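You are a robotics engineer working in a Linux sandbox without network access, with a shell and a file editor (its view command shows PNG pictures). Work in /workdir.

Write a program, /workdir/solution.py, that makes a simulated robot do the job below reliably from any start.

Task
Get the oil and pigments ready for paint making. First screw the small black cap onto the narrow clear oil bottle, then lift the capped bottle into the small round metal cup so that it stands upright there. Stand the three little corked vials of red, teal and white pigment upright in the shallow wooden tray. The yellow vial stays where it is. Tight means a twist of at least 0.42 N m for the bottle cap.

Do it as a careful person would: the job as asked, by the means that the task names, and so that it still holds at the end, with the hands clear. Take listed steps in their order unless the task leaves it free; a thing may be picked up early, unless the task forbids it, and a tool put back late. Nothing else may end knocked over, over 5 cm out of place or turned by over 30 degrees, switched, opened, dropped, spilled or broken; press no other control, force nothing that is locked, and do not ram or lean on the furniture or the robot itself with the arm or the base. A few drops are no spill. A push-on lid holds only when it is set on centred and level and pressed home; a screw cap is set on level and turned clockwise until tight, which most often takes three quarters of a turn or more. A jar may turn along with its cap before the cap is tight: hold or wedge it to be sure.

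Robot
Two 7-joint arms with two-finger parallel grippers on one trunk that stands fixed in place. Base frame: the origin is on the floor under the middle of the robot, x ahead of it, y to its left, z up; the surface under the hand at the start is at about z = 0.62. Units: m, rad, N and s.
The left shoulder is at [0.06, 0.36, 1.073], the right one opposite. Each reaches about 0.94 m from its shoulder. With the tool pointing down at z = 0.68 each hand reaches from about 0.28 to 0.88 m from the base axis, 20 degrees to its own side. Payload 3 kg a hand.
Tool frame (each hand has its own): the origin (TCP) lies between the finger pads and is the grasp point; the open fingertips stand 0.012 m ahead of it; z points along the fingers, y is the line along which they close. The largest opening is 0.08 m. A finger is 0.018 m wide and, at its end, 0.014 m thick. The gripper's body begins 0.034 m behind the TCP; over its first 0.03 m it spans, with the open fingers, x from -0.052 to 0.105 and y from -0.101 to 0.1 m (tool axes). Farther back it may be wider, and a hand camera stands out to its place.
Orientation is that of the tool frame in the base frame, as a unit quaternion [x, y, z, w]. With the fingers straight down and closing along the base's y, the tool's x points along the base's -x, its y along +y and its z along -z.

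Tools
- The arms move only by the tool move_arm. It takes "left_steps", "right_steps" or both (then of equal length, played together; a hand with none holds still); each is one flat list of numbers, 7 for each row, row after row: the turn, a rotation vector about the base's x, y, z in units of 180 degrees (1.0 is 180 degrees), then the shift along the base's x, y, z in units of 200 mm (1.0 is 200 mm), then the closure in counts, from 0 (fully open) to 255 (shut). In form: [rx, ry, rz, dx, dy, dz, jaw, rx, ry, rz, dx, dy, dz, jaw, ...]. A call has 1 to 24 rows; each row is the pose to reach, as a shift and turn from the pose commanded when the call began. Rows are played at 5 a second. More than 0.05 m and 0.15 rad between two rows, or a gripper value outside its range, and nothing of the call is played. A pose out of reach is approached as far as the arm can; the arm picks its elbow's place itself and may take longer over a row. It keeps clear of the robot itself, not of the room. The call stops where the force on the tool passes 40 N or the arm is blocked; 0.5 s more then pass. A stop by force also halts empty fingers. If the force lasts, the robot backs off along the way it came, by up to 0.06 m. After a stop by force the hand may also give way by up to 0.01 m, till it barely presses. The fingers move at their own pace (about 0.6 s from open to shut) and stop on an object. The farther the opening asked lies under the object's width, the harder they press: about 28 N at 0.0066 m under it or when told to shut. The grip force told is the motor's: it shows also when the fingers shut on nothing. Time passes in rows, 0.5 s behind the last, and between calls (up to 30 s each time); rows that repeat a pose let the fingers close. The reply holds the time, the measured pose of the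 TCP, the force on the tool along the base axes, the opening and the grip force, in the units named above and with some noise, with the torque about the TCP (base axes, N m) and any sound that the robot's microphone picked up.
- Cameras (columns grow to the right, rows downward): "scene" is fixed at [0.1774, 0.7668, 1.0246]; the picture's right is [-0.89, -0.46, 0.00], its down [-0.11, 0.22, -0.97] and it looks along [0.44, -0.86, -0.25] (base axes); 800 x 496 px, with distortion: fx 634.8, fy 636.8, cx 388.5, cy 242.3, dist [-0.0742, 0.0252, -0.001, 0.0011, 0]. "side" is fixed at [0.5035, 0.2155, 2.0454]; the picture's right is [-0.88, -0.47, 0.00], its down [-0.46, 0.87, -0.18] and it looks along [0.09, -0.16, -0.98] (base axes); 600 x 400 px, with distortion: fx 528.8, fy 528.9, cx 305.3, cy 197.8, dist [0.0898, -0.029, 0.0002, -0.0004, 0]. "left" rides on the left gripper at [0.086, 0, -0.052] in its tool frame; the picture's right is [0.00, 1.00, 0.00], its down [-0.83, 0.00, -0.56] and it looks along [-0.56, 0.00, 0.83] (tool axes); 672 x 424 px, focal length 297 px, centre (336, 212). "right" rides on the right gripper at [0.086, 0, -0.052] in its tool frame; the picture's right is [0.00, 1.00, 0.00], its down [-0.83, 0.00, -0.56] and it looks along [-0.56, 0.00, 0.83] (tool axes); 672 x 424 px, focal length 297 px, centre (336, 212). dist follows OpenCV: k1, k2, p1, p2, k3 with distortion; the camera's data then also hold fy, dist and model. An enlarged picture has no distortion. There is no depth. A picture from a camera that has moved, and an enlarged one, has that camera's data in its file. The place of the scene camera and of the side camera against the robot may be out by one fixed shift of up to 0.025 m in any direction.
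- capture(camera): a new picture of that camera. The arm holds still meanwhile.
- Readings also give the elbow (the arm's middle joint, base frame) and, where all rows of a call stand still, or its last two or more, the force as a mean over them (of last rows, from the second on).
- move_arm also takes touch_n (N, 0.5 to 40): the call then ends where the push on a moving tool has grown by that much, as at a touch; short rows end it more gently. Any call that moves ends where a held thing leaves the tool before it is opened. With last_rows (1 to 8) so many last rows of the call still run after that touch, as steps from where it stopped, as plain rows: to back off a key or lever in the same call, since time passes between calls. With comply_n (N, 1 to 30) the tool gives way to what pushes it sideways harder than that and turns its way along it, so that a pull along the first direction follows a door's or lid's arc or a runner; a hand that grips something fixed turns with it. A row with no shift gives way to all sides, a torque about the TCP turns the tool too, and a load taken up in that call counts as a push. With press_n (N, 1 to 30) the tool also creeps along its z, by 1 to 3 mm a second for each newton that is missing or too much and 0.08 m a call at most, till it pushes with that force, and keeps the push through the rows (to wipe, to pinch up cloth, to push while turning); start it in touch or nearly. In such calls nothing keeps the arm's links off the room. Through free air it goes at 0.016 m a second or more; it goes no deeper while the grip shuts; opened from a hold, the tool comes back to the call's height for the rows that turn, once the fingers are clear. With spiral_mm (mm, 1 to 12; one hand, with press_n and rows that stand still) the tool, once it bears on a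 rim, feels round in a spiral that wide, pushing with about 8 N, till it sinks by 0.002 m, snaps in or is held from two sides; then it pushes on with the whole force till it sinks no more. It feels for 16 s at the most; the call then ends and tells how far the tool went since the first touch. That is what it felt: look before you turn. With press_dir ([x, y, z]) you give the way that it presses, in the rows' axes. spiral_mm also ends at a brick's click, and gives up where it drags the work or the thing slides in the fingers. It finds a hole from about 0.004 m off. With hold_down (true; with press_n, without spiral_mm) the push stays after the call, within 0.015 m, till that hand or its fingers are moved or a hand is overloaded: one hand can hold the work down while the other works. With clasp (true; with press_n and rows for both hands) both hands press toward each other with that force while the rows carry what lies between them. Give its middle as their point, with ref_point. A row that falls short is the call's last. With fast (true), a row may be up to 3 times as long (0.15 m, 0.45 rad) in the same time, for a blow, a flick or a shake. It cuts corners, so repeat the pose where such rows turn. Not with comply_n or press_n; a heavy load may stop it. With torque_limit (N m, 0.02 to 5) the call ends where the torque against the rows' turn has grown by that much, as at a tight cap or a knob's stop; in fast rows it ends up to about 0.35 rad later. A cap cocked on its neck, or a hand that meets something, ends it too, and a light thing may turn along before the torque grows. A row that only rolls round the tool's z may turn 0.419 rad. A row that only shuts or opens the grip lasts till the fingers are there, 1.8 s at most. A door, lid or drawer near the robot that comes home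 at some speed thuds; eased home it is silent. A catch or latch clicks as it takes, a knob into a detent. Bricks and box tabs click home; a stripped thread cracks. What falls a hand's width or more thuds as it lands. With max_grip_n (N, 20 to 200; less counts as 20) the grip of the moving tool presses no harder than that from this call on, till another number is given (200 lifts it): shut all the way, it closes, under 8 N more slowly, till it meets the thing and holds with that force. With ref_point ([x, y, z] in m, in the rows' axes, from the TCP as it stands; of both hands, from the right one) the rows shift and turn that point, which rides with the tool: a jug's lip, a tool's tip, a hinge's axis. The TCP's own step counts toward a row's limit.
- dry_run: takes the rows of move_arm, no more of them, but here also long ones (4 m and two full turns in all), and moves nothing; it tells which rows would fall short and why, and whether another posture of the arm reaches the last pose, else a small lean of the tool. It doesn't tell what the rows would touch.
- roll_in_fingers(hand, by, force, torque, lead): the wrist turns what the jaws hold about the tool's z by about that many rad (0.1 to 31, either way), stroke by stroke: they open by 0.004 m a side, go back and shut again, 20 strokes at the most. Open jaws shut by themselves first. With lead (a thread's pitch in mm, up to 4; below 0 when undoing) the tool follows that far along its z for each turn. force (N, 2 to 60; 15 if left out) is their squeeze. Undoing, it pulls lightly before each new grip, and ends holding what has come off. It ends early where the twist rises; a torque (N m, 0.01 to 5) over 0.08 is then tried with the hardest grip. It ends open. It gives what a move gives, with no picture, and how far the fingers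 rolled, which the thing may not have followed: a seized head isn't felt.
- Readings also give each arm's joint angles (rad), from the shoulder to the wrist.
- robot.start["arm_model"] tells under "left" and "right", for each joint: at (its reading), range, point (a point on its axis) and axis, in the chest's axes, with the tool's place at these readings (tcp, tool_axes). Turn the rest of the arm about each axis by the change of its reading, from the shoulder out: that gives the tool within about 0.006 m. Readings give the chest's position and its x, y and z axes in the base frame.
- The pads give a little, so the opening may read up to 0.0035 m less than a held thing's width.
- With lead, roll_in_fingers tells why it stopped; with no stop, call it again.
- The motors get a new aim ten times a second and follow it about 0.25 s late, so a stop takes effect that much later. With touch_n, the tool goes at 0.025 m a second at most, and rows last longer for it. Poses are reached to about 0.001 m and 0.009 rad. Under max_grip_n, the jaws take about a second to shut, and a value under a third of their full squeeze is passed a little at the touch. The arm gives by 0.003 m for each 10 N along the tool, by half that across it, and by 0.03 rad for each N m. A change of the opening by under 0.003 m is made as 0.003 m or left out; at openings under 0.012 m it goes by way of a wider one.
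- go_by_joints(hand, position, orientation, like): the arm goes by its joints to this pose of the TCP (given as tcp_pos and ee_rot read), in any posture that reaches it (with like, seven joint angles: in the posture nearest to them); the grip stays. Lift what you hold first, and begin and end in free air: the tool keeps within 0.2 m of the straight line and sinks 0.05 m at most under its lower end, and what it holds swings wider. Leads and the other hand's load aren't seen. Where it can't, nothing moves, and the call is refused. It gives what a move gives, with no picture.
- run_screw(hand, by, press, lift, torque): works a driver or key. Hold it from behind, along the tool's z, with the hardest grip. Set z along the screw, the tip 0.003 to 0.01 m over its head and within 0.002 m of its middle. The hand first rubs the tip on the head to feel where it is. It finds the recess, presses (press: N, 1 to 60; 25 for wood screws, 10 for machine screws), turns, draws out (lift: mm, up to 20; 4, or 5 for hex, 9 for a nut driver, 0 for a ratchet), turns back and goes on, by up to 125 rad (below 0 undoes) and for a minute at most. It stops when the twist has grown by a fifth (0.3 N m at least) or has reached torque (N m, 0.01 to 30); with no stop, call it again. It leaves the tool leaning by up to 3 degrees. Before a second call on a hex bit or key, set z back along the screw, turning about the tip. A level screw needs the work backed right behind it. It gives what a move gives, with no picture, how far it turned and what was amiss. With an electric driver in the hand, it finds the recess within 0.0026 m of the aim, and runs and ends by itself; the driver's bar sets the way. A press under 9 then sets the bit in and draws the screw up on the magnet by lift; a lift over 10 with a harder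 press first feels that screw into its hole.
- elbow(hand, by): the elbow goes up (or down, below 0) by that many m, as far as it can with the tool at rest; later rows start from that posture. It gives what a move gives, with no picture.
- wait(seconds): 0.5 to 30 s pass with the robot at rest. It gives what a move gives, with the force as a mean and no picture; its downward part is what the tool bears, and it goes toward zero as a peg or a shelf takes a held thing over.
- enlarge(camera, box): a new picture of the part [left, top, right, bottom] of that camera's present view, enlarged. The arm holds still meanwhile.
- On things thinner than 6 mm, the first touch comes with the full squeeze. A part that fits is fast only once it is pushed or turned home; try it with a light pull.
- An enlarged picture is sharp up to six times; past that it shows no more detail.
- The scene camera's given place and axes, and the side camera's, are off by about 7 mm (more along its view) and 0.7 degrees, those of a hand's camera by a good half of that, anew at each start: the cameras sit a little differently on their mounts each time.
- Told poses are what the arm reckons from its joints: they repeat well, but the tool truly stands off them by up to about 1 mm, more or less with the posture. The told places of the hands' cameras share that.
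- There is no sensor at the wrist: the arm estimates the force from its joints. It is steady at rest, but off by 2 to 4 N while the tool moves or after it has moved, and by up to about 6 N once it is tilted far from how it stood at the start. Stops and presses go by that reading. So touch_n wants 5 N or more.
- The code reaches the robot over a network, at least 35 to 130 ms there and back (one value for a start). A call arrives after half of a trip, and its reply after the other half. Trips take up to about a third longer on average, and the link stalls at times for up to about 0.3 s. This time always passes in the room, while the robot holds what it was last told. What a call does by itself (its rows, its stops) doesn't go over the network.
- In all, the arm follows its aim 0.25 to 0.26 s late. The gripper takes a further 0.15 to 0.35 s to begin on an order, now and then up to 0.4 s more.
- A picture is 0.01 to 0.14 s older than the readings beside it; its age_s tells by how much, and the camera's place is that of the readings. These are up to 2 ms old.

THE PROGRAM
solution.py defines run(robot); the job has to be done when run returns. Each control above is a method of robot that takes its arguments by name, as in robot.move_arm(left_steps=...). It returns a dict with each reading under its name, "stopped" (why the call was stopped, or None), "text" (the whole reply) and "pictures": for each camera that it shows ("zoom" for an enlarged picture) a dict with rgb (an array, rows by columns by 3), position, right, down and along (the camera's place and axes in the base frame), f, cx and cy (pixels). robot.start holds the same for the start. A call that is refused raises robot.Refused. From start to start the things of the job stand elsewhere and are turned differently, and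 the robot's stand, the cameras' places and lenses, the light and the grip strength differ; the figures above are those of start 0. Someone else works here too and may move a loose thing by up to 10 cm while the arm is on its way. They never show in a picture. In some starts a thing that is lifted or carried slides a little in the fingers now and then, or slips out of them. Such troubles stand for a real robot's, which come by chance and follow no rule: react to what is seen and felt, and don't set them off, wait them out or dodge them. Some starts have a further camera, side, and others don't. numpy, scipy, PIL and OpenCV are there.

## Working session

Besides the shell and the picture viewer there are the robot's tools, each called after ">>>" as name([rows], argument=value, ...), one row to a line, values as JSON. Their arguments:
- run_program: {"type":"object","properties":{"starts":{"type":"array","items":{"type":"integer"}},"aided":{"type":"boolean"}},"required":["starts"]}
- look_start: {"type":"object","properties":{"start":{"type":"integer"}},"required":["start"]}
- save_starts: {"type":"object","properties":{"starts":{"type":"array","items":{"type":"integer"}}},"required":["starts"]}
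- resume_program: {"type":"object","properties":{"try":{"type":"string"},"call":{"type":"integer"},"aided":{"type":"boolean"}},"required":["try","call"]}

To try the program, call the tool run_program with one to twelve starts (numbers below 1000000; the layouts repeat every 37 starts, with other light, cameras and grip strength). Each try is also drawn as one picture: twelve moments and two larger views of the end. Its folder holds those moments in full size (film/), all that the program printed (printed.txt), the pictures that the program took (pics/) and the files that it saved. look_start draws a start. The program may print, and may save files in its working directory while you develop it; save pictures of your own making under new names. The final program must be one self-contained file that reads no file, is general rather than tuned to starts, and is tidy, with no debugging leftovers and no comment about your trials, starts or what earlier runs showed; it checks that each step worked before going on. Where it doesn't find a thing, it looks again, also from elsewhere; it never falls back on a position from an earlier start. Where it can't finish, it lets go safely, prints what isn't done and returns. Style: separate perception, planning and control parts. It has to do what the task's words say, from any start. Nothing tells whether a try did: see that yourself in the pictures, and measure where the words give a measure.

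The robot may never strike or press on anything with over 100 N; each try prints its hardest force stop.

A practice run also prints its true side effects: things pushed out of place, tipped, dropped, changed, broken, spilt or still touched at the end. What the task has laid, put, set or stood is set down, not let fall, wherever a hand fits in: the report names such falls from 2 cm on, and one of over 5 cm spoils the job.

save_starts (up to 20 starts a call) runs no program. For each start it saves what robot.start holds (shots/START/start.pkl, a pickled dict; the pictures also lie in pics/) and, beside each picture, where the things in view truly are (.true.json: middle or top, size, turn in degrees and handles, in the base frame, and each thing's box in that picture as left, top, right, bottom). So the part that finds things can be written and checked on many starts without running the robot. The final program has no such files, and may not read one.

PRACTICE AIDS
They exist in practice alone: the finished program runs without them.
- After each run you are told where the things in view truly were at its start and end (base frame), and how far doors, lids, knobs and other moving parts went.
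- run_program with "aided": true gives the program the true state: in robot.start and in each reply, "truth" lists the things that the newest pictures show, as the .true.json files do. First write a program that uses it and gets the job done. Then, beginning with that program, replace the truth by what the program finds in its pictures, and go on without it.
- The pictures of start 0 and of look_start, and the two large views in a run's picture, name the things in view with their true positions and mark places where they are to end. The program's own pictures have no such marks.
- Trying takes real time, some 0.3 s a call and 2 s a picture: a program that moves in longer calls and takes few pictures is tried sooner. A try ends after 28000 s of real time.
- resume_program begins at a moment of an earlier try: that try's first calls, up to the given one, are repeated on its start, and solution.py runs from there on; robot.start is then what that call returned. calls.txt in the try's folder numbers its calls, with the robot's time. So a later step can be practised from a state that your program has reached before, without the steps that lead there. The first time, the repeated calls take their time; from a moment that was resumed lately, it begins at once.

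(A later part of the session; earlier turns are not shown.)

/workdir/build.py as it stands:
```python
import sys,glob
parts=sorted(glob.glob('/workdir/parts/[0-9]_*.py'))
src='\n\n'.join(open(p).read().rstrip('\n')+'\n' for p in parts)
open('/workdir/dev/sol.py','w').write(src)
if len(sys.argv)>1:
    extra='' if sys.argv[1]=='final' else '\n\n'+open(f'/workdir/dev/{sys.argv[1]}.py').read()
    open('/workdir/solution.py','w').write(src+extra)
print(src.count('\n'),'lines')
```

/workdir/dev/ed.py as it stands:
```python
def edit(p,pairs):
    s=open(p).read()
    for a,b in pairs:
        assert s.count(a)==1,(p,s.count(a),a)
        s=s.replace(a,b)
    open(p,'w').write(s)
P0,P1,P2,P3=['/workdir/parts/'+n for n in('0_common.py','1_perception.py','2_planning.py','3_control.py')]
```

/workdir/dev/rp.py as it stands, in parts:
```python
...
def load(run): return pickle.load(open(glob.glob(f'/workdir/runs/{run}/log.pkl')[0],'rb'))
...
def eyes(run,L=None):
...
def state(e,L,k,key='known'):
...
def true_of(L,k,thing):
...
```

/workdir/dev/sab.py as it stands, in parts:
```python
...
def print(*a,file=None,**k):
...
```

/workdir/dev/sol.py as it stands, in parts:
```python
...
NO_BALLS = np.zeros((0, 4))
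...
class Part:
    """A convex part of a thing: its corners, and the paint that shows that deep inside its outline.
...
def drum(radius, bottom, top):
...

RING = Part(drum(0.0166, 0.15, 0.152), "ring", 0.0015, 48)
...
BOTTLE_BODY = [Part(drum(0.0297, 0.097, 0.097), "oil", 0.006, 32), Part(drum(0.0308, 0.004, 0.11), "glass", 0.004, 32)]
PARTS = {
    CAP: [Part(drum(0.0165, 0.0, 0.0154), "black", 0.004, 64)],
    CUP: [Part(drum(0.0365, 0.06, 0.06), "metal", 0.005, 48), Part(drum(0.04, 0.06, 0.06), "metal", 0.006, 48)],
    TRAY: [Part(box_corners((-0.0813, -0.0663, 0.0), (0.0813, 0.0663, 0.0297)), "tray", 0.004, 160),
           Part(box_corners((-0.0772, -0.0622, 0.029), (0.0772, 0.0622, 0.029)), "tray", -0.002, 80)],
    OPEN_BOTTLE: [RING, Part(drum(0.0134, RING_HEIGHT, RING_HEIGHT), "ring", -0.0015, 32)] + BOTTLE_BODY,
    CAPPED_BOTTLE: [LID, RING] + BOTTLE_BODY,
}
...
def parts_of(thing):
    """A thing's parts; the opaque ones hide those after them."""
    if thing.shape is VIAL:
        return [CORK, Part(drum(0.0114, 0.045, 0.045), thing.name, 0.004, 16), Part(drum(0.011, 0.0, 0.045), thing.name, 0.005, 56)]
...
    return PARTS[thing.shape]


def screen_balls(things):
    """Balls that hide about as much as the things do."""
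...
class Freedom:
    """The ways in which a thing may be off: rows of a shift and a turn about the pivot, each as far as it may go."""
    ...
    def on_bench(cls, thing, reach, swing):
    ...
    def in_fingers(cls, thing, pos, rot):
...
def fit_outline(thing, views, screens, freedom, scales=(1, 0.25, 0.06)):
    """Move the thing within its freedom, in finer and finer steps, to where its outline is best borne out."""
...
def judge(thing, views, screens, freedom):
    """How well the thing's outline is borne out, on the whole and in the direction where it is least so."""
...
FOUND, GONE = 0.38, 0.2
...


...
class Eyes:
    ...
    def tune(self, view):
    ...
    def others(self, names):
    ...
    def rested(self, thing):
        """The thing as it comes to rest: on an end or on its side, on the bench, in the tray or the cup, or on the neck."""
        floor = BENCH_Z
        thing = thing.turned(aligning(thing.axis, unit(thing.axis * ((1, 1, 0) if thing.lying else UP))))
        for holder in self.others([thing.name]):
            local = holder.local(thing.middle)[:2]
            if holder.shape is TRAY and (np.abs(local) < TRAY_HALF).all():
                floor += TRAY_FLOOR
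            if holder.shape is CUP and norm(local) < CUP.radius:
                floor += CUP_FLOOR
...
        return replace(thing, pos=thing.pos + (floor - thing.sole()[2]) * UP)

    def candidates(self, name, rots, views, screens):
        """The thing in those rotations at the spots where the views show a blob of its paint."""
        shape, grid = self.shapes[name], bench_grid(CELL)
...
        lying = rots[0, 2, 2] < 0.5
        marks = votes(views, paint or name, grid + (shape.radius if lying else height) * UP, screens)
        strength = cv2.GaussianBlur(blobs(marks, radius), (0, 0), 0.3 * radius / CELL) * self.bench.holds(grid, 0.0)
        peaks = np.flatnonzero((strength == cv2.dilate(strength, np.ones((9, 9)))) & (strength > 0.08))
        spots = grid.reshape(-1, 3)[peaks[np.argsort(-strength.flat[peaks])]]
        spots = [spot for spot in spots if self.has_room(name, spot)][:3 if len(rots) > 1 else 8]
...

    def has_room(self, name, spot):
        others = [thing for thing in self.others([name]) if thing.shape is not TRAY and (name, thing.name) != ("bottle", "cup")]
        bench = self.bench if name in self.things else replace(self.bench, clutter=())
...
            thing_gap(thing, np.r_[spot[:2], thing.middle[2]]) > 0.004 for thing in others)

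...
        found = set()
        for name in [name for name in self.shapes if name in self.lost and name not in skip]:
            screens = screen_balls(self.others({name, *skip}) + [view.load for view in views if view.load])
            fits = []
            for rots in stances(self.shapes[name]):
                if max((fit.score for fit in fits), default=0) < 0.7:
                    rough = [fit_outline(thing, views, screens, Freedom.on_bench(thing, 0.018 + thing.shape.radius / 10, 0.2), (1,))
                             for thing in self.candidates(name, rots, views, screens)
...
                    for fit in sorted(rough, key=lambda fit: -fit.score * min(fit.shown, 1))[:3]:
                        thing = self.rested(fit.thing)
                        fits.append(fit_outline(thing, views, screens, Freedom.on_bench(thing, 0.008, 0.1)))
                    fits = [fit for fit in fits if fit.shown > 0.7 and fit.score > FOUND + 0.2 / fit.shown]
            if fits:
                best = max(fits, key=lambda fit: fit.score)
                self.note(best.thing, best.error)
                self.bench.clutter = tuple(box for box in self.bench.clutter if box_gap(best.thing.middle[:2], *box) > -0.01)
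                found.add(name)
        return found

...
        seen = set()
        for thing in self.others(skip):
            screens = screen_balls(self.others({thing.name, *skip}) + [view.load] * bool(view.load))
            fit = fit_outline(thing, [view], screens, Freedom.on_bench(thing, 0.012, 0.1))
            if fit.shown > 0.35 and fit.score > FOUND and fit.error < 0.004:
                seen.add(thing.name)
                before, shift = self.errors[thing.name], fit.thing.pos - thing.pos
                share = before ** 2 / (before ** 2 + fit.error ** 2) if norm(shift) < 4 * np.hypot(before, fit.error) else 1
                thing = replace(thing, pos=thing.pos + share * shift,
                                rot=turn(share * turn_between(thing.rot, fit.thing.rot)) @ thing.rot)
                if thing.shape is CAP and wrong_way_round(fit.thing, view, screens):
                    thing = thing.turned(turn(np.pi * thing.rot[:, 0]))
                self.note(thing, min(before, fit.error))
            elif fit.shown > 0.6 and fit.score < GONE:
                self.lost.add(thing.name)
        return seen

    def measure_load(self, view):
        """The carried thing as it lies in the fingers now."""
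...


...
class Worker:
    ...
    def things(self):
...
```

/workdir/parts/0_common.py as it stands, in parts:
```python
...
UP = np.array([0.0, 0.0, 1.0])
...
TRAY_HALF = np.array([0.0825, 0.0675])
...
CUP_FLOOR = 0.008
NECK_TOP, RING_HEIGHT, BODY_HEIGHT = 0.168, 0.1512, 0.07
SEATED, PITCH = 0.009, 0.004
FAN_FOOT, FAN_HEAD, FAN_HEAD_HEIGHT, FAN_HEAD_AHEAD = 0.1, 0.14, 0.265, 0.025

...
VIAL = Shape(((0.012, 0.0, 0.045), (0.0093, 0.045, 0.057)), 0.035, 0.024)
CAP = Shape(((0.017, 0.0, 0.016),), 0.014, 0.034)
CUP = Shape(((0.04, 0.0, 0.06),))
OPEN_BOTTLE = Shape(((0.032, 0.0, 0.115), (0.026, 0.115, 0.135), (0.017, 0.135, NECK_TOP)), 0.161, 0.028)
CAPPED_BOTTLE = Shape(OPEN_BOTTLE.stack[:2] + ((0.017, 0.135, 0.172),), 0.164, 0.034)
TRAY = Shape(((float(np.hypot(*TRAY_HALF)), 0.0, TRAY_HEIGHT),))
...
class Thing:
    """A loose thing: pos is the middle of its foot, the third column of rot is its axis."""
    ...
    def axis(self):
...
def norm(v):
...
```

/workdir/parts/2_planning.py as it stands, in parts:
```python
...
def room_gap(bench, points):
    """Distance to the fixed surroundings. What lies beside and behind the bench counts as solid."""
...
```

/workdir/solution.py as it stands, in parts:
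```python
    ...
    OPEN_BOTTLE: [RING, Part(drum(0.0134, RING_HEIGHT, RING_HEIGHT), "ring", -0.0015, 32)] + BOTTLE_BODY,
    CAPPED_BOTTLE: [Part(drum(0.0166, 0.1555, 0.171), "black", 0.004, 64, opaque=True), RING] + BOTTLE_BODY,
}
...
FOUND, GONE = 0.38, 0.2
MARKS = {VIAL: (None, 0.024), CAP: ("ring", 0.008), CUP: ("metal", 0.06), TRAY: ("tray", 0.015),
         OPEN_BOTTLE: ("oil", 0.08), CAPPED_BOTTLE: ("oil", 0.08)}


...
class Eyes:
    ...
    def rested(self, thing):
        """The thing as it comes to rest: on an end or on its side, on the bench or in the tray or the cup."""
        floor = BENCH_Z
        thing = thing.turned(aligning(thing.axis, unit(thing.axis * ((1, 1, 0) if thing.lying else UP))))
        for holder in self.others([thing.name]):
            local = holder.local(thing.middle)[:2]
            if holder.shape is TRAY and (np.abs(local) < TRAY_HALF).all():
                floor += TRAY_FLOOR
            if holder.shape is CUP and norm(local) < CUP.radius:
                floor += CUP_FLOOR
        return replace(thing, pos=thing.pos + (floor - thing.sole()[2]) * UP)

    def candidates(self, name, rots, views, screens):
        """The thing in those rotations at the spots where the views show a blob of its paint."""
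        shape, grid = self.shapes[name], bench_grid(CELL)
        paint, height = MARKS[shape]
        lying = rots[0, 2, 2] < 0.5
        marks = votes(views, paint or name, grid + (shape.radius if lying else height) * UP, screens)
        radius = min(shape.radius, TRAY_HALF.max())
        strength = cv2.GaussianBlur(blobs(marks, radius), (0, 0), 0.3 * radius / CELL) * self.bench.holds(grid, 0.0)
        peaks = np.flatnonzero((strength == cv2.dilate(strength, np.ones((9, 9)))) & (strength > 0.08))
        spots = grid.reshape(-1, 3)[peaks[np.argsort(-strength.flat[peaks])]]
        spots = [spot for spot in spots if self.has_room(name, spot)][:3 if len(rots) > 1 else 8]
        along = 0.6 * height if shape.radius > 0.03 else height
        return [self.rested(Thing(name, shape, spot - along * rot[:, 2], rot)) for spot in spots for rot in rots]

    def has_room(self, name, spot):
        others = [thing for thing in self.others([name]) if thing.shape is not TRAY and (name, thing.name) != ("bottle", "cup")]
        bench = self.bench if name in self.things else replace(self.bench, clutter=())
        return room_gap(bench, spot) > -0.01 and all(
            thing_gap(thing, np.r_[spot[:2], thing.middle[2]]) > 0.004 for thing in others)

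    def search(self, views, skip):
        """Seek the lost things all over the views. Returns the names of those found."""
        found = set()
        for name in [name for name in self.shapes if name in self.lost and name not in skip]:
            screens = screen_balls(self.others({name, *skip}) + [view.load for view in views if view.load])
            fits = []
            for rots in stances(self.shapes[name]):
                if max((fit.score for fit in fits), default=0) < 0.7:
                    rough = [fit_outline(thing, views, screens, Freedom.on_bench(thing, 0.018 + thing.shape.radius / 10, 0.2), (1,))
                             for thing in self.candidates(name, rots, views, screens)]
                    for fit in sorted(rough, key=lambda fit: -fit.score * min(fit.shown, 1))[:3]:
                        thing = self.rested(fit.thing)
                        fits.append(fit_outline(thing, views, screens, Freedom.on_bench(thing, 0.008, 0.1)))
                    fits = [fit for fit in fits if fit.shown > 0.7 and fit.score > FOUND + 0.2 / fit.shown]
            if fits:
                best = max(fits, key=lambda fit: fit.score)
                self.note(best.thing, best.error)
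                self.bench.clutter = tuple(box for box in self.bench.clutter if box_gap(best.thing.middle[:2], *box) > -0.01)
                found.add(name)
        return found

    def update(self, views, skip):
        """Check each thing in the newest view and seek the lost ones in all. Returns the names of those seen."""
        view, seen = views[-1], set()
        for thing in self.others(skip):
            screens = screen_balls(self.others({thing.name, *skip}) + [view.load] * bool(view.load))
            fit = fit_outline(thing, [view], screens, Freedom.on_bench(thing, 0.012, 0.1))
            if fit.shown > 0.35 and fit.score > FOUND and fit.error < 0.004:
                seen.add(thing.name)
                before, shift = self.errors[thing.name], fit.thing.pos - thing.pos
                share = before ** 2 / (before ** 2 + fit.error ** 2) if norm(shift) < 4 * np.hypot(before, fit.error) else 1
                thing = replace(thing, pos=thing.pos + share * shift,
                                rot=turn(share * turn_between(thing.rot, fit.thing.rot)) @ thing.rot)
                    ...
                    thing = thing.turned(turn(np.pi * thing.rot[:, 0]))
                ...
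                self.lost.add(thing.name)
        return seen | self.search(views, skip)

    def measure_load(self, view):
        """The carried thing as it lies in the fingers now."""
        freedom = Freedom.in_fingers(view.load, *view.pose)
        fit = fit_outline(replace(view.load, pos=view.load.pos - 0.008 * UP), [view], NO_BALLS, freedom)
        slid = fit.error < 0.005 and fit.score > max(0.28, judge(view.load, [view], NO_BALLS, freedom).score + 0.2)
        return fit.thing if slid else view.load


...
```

```bash
cd /workdir && export OMP_NUM_THREADS=1 OPENBLAS_NUM_THREADS=1; cp -r parts old/parts_c; python3 - <<'E'
import sys; sys.path.insert(0,'dev')
from ed import *
edit(P0,[('''NECK_TOP, RING_HEIGHT, BODY_HEIGHT = 0.168, 0.1512, 0.07
''','''NECK_TOP, RING_HEIGHT, BODY_HEIGHT = 0.168, 0.1512, 0.07
SEATED, PITCH = 0.009, 0.004
''')])
edit(P2,[('''SEATED, PITCH = 0.009, 0.004
''','')])
edit(P1,[('''        freedom = Freedom.in_fingers(view.load, *view.pose)
        fit = fit_outline(replace(view.load, pos=view.load.pos - 0.008 * UP), [view], NO_BALLS, freedom)
        slid = fit.error < 0.005 and fit.score > max(0.28, judge(view.load, [view], NO_BALLS, freedom).score + 0.2)
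        return fit.thing if slid else view.load''','''        load, (pos, rot) = view.load, view.pose
        still = fit_outline(load, [view], NO_BALLS, Freedom(np.c_[0.0012 * rot.T, np.zeros((3, 3))], pos), (1,))
        slid = fit_outline(replace(load, pos=load.pos - 0.008 * UP), [view], NO_BALLS, Freedom.in_fingers(load, pos, rot))
        return slid.thing if slid.error < 0.0038 and slid.score > max(0.28, still.score + 0.12) else load'''),
('''RING = Part(drum(0.0166, 0.15, 0.152), "ring", 0.0015, 48)
BOTTLE_BODY = [Part(drum(0.0297, 0.097, 0.097), "oil", 0.006, 32), Part(drum(0.0308, 0.004, 0.11), "glass", 0.004, 32)]
''','''RING = Part(drum(0.0166, 0.15, 0.152), "ring", 0.0015, 48)
LID = Part(drum(0.0166, 0.1555, 0.171), "black", 0.004, 64, opaque=True)
BOTTLE_BODY = [Part(drum(0.0297, 0.097, 0.097), "oil", 0.006, 32), Part(drum(0.0308, 0.004, 0.11), "glass", 0.004, 32)]
'''),
('''[Part(drum(0.0166, 0.1555, 0.171), "black", 0.004, 64, opaque=True), RING] + BOTTLE_BODY''','''[LID, RING] + BOTTLE_BODY'''),
('''    return PARTS[thing.shape]
''','''    if thing.shape is CAPPED_BOTTLE and thing.lying:
        return [LID, Part(drum(0.0308, 0.004, 0.11), "glass", 0.004, 96)]
    return PARTS[thing.shape]
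'''),
('''MARKS = {VIAL: (None, 0.024), CAP: ("ring", 0.008), CUP: ("metal", 0.06), TRAY: ("tray", 0.015),
         OPEN_BOTTLE: ("oil", 0.08), CAPPED_BOTTLE: ("oil", 0.08)}
''','''MARKS = {VIAL: (None, 0.024, 0.012), CAP: ("ring", 0.008, 0.017), CUP: ("metal", 0.06, 0.04),
         TRAY: ("tray", 0.015, 0.0825), OPEN_BOTTLE: ("oil", 0.08, 0.032), CAPPED_BOTTLE: ("ring", 0.163, 0.017)}
'''),
('''        paint, height = MARKS[shape]
''','''        paint, height, radius = MARKS[shape]
'''),
('''        radius = min(shape.radius, TRAY_HALF.max())
''',''),
('''        spots = [spot for spot in spots if self.has_room(name, spot)][:3 if len(rots) > 1 else 8]
        along = 0.6 * height if shape.radius > 0.03 else height
        return [self.rested(Thing(name, shape, spot - along * rot[:, 2], rot)) for spot in spots for rot in rots]
''','''        spots = [spot for spot in spots if self.has_room(name, spot)][:3 if len(rots) > 1 else 8]
        spots += [bottle.pos for bottle in self.others(()) if shape is CAP and bottle.shape is OPEN_BOTTLE and not lying]
        return [self.rested(Thing(name, shape, spot - height * rot[:, 2], rot)) for spot in spots for rot in rots]
'''),
('''        return room_gap(bench, spot) > -0.01 and all(''','''        return room_gap(bench, spot + 0.018 * UP) > -0.01 and all('''),
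('''on an end or on its side, on the bench or in the tray or the cup."""''','''on an end or on its side, on the bench, in the tray or the cup, or on the neck."""'''),
('''                floor += CUP_FLOOR
''','''                floor += CUP_FLOOR
            if holder.shape is OPEN_BOTTLE and thing.shape is CAP and norm(local) < 0.01:
                floor += NECK_TOP - SEATED
'''),
('''    def search(self, views, skip):
        """Seek the lost things all over the views. Returns the names of those found."""''','''    def search(self, views, skip, reach=np.inf):
        """Seek the lost things in the views, that far from where they were. Returns the names of those found."""'''),
('''                    rough = [fit_outline(thing, views, screens, Freedom.on_bench(thing, 0.018 + thing.shape.radius / 10, 0.2), (1,))
                             for thing in self.candidates(name, rots, views, screens)]
''','''                    rough = [fit_outline(thing, views, screens, Freedom.on_bench(thing, 0.018 + thing.shape.radius / 10, 0.2), (1,))
                             for thing in self.candidates(name, rots, views, screens)
                             if norm(thing.pos - self.things.get(name, thing).pos) < reach]
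'''),
('''    def update(self, views, skip):
        """Check each thing in the newest view and seek the lost ones in all. Returns the names of those seen."""
        view, seen = views[-1], set()
''','''    def update(self, view, skip):
        """Check each thing in the view. Returns the names of those seen; those plainly gone count as lost."""
        seen = set()
'''),
('''        return seen | self.search(views, skip)
''','''        return seen
'''),
])
E
python3 build.py; cat > dev/a.py <<'E'
from rp import *
def test(run,ks,names,kstate=None):
    L=load(run); e=eyes(run,L); state(e,L,kstate or ks[0]); V=[e.tune(view(L,k)) for k in ks]
    e.lost=set(names); t=time.time(); f=e.search(V,()); print(run,ks,'%.0fs'%(time.time()-t),end=' ')
    for n in names:
        T=e.things[n]; sc=judge(T,V,screen_balls(e.others([n])),Freedom.on_bench(T,0.01,0.1))
        print(n,'found' if n in f else 'LOST',T.middle,T.axis.round(2),'score %.2f shown %.1f'%(sc.score,sc.shown),true_of(L,ks[-1],T),end='; ')
    print()
test('021_start19',[16,17],['cap'])
test('021_start19',[16,17,18,19],['cap'])
test('021_start23',[23,24,25,26],['bottle'])
test('021_start21',[24,25,26],['bottle'])
test('021_start21',[33,34,35,36],['bottle'])
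test('021_start21',[33,34,35,36,37],['bottle','cup'])
test('021_start18',[43,44,45,46],['teal'])
test('021_start18',[43,44,45,46,47,48],['teal','white'])
test('021_start22',[26,27,28,29],['teal'])
test('021_start14',[51,52,53,54,55],['bottle'],55)
test('021_start4',[42,43,44],['bottle'],44)
E
python3 dev/a.py
```

```text
1925 lines
021_start19 [16, 17] 0s cap found [0.518 0.048 0.787] [0. 0. 1.] score 0.92 shown 2.0 (array([-0.   ,  0.   , -0.001]), 0); 
021_start19 [16, 17, 18, 19] 0s cap found [0.518 0.048 0.787] [0. 0. 1.] score 0.79 shown 3.0 (array([ 0.   , -0.   , -0.001]), 0); 
021_start23 [23, 24, 25, 26] 2s bottle found [0.631 0.148 0.652] [0.27 0.96 0.  ] score 0.65 shown 4.0 (array([-0.002, -0.001,  0.   ]), 90); 
021_start21 [24, 25, 26] 2s bottle found [0.382 0.224 0.652] [ 0.51 -0.86  0.  ] score 0.62 shown 2.5 (array([0.001, 0.   , 0.   ]), 90); 
021_start21 [33, 34, 35, 36] 2s bottle found [0.594 0.195 0.652] [ 0.99 -0.12  0.  ] score 0.63 shown 3.6 (array([ 0.002, -0.001,  0.   ]), 90); 
021_start21 [33, 34, 35, 36, 37] 3s bottle found [0.594 0.195 0.652] [ 0.99 -0.11  0.  ] score 0.62 shown 4.8 (array([ 0.002, -0.001,  0.   ]), 90); cup found [0.481 0.259 0.65 ] [0. 0. 1.] score 0.75 shown 3.9 (array([ 0.002, -0.   ,  0.   ]), 0); 
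021_start18 [43, 44, 45, 46] 2s teal found [ 0.719 -0.18   0.637] [-0.77 -0.63  0.  ] score 0.73 shown 1.9 (array([-0.001,  0.003, -0.001]), 90); 
021_start18 [43, 44, 45, 46, 47, 48] 5s teal found [ 0.718 -0.179  0.637] [-0.8 -0.6  0. ] score 0.78 shown 3.2 (array([ 0.   ,  0.002, -0.001]), 90); white found [ 0.691 -0.158  0.637] [0.77 0.64 0.  ] score 0.44 shown 4.2 (array([-0.013,  0.01 ,  0.016]), 48); 
021_start22 [26, 27, 28, 29] 1s teal found [ 0.687 -0.081  0.637] [-0.51  0.86  0.  ] score 0.45 shown 3.5 (array([-0.014,  0.001,  0.011]), 63); 
021_start14 [51, 52, 53, 54, 55] 0s bottle found [0.657 0.09  0.714] [0. 0. 1.] score 0.70 shown 2.2 (array([-0.   , -0.001,  0.   ]), 0); 
021_start4 [42, 43, 44] 1s bottle found [ 0.766 -0.037  0.714] [0. 0. 1.] score 0.66 shown 1.1 (array([-0.002,  0.003,  0.   ]), 0); 
```

```bash
cd /workdir && wc -l parts/* && cat parts/0_common.py && cat dev/spy.py && cat dev/ed.py && cat build.py
```

```text
  165 parts/0_common.py
  527 parts/1_perception.py
  685 parts/2_planning.py
  542 parts/3_control.py
 1919 total
"""Cap the oil bottle, stand it in the metal cup, and stand three pigment vials in the tray.

The file has four parts: what the things look like and measure, perception (hand cameras),
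planning (kinematics, clearances, grips and routes) and control (moves, checks and the job).
"""
import heapq
from collections import Counter
from dataclasses import dataclass, field, replace
from functools import partial
from itertools import combinations, islice, product

import cv2
import numpy as np
from scipy.spatial.transform import Rotation

# ======================================================================================
# The things and the bench
# ======================================================================================

HANDS = ("left", "right")
OTHER = {"left": "right", "right": "left"}
SIDE = {"left": 1.0, "right": -1.0}
UP = np.array([0.0, 0.0, 1.0])
BENCH_Z = 0.62

VIALS = ("red", "teal", "white")
TRAY_HALF = np.array([0.0825, 0.0675])
TRAY_HEIGHT, TRAY_WALL, TRAY_FLOOR = 0.03, 0.008, 0.005
CUP_FLOOR = 0.008
NECK_TOP, RING_HEIGHT, BODY_HEIGHT = 0.168, 0.1512, 0.07
SEATED, PITCH = 0.009, 0.004
FAN_FOOT, FAN_HEAD, FAN_HEAD_HEIGHT, FAN_HEAD_AHEAD = 0.1, 0.14, 0.265, 0.025


@dataclass(frozen=True, eq=False)
class Shape:
    """A round thing as a stack of (radius, bottom, top), and where the fingers take it."""
    stack: tuple
    grip_height: float = 0.0
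    grip_width: float = 0.0

    @property
    def radius(self):
        return self.stack[0][0]

    @property
    def height(self):
        return self.stack[-1][2]


VIAL = Shape(((0.012, 0.0, 0.045), (0.0093, 0.045, 0.057)), 0.035, 0.024)
CAP = Shape(((0.017, 0.0, 0.016),), 0.014, 0.034)
CUP = Shape(((0.04, 0.0, 0.06),))
OPEN_BOTTLE = Shape(((0.032, 0.0, 0.115), (0.026, 0.115, 0.135), (0.017, 0.135, NECK_TOP)), 0.161, 0.028)
CAPPED_BOTTLE = Shape(OPEN_BOTTLE.stack[:2] + ((0.017, 0.135, 0.172),), 0.164, 0.034)
TRAY = Shape(((float(np.hypot(*TRAY_HALF)), 0.0, TRAY_HEIGHT),))
SHAPES = dict(tray=TRAY, cup=CUP, bottle=OPEN_BOTTLE, red=VIAL, teal=VIAL, yellow=VIAL, white=VIAL, cap=CAP)


@dataclass
class Thing:
    """A loose thing: pos is the middle of its foot, the third column of rot is its axis."""
    name: str
    shape: Shape
    pos: np.ndarray
    rot: np.ndarray = field(default_factory=lambda: np.eye(3))

    @property
    def axis(self):
        return self.rot[:, 2]

    @property
    def upright(self):
        return self.axis[2] > 0.9

    @property
    def lying(self):
        return abs(self.axis[2]) < 0.7

    @property
    def middle(self):
        return self.pos + self.axis * self.shape.height / 2

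    @property
    def grip_point(self):
        return self.pos + self.axis * min(self.shape.grip_height, np.inf if self.upright else BODY_HEIGHT)

    @property
    def grip_width(self):
        return self.shape.grip_width if self.upright else 2 * self.shape.radius

    def sole(self, up=UP):
        """The point under the thing's middle that is level with its lowest point."""
        return self.middle - up * (abs(self.axis @ up) * self.shape.height / 2 + norm(np.cross(self.axis, up)) * self.shape.radius)

    def turned(self, rotation):
        return replace(self, pos=self.middle + rotation @ (self.pos - self.middle), rot=rotation @ self.rot)

    def local(self, points):
        return (points - self.pos) @ self.rot

    def seen_from(self, pos, rot):
        """The thing in the frame of a tool at that pose."""
        return replace(self, pos=(self.pos - pos) @ rot, rot=rot.T @ self.rot)

    def carried_to(self, pos, rot):
        """The thing, given in the tool's frame, with the tool at that pose."""
        return replace(self, pos=pos + rot @ self.pos, rot=rot @ self.rot)


@dataclass
class Bench:
    """The bench top's corners, the fan's foot, and the footprints of whatever else stands on it."""
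    low: np.ndarray
    high: np.ndarray
    fan: np.ndarray = None
    clutter: tuple = ()

    def holds(self, points, margin):
        return ((points[..., :2] >= self.low + margin) & (points[..., :2] <= self.high - margin)).all(-1)


class Trouble(Exception):
    """A step did not go as planned; the job looks again and starts that step anew."""


def norm(v):
    return np.linalg.norm(v, axis=-1)


def unit(v):
    return v / np.maximum(norm(v), 1e-12)[..., None]


def ramp(value, low, high):
    return np.clip((value - low) / (high - low), 0, 1)


def turn(vector):
    """Rotation matrices from rotation vectors of any batch shape."""
    vector = np.asarray(vector, float)
    return Rotation.from_rotvec(vector.reshape(-1, 3)).as_matrix().reshape(vector.shape + (3,))


def turn_between(start, end):
    """Rotation vectors, in base axes, that take the orientations start to end."""
    delta = end @ np.swapaxes(start, -1, -2)
    return Rotation.from_matrix(delta.reshape(-1, 3, 3)).as_rotvec().reshape(delta.shape[:-1])


def yawed(angle):
    return turn(np.multiply.outer(angle, UP))


def aligning(axis, target=UP):
    """The smallest rotation that lays axis along target."""
    return turn(unit(np.cross(axis, target)) * np.arccos(np.clip(axis @ target, -1, 1)))


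def tool_rotation(heading, tilt):
    """Fingers down and closing across heading, then swung toward heading by tilt.

    The camera is on the low side of the hand for a positive tilt, on the high side for a negative one.
    """
    return yawed(heading) @ turn(np.multiply.outer(tilt, [0.0, -1.0, 0.0])) @ np.diag([-1.0, 1.0, -1.0])
# ---- dev: records views and calls
import pickle, time, os
LOG=dict(views=[],calls=[])
TRACE=open('trace.txt','w'); _print=print; SPY=[]
START=int(os.getcwd().split('start')[-1]) if 'start' in os.getcwd() else -1
def print(*a,file=None,**k):
    _print('#%d t%.0f'%(len(LOG['calls']),SPY[0].t if SPY else 0),*a,file=TRACE,flush=True,**k)
    if file is None: _print('#%d'%len(LOG['calls']),*a,**k)
class Spy:
    def __init__(s,r): s.r=r; s.start=r.start; s.Refused=r.Refused; s.truth=r.start.get('truth'); s.t=0; s.n=0; LOG['start']={k:v for k,v in r.start.items() if k!='pictures'}; SPY.append(s)
    def __getattr__(s,name):
        def f(**kw):
            w=time.time(); out=getattr(s.r,name)(**kw); s.n+=1; LOG.setdefault('real',[]).append(time.time()-w)
            if out.get('truth') is not None and out.get('pictures'): s.truth=out['truth']
            s.t=out.get('t',s.t)
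            LOG['calls'].append((name,kw,{k:v for k,v in out.items() if k!='pictures'})); return out
        return f
_vinit=View.__init__
def vinit(self,hand,picture,*a): _vinit(self,hand,picture,*a); self.picture=picture
View.__init__=vinit
def _state(things): return {n:(t.pos.copy(),t.rot.copy(),t.shape is CAPPED_BOTTLE) for n,t in things.items()}
_view=Worker.view
def view(self,hand,picture=None):
    v=_view(self,hand,picture); v.truth=self.robot.truth; v.index=len(LOG['views']); pic=dict(v.picture); pic['rgb']=cv2.imencode('.png',pic['rgb'])[1]
    L=v.load
    LOG['views'].append(dict(hand=hand,pic=pic,pose=self.hands.pose(hand),opening=self.hands.opening(hand),other=self.hands.balls(OTHER[hand]),load=L and (L.name,L.pos,L.rot),truth=v.truth,t=self.robot.t,call=self.robot.n,
        carried=self.carried(),known=_state(self.things),lost=set(self.eyes.lost)))
    return v
Worker.view=view
_update=Eyes.update
def update(self,views,skip):
    old=dict(self.things); lost=set(self.lost); seen=_update(self,views,skip); k=views[-1].index; LOG['views'][k].update(after=_state(self.things),seen=set(seen))
    for n in self.lost-lost: print('  v%d lost'%k,n,file=TRACE)
    for n in seen:
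        t=self.things[n]
        if n in lost or norm(t.middle-old[n].middle)>0.004 or t.axis@old[n].axis<0.95: print('  v%d'%k,n,'found' if n in lost else 'moved %.1f'%(1e3*norm(t.middle-old[n].middle)),t.middle.round(3),t.axis.round(2),file=TRACE)
    return seen
Eyes.update=update
_ml=Eyes.measure_load
def ml(self,v):
    t=_ml(self,v); d=(t.pos-v.load.pos)@v.pose[1]*1e3
    if norm(d)>1.5: print('  v%d slid'%v.index,t.name,d.round(1),'tilt %.0f'%np.degrees(norm(turn_between(t.rot,v.load.rot))),file=TRACE)
    return t
Eyes.measure_load=ml
def _trace(name):
    f=getattr(Worker,name)
    def g(self,*a,**k):
        d=[x if isinstance(x,str) else '%s %s tilt%d %s c%.1f'%(x.load and x.load.held.name,x.hand,round(np.degrees(np.arcsin(-x.rot[2,0]))),x.pos.round(3),x.cost) if isinstance(x,Grasp) else x.round(3) if isinstance(x,np.ndarray) else '' for x in a]
        print(name,*d,file=TRACE); r=f(self,*a,**k)
        if name=='lower': print('   height %.1f'%(r*1e3),file=TRACE)
        return r
    setattr(Worker,name,g)
for _n in('pick','set_down','hold_bottle','overview','stand_up','put_aside','screw_cap'): _trace(_n)
_lower=Worker.lower
def lower(self,*a): r=_lower(self,*a); print('   height %.1f'%(r*1e3),file=TRACE); return r
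Worker.lower=lower
_run=run
def run(robot):
    t=time.time(); s=Spy(robot)
    try: _run(s)
    finally:
        pickle.dump(LOG,open('log.pkl','wb')); print('END views',len(LOG['views']),'sim %.0f real %.0f'%(s.t,time.time()-t))
def edit(p,pairs):
    s=open(p).read()
    for a,b in pairs:
        assert s.count(a)==1,(p,s.count(a),a)
        s=s.replace(a,b)
    open(p,'w').write(s)
P0,P1,P2,P3=['/workdir/parts/'+n for n in('0_common.py','1_perception.py','2_planning.py','3_control.py')]
import sys,glob
parts=sorted(glob.glob('/workdir/parts/[0-9]_*.py'))
src='\n\n'.join(open(p).read().rstrip('\n')+'\n' for p in parts)
open('/workdir/dev/sol.py','w').write(src)
if len(sys.argv)>1:
    extra='' if sys.argv[1]=='final' else '\n\n'+open(f'/workdir/dev/{sys.argv[1]}.py').read()
    open('/workdir/solution.py','w').write(src+extra)
print(src.count('\n'),'lines')
```

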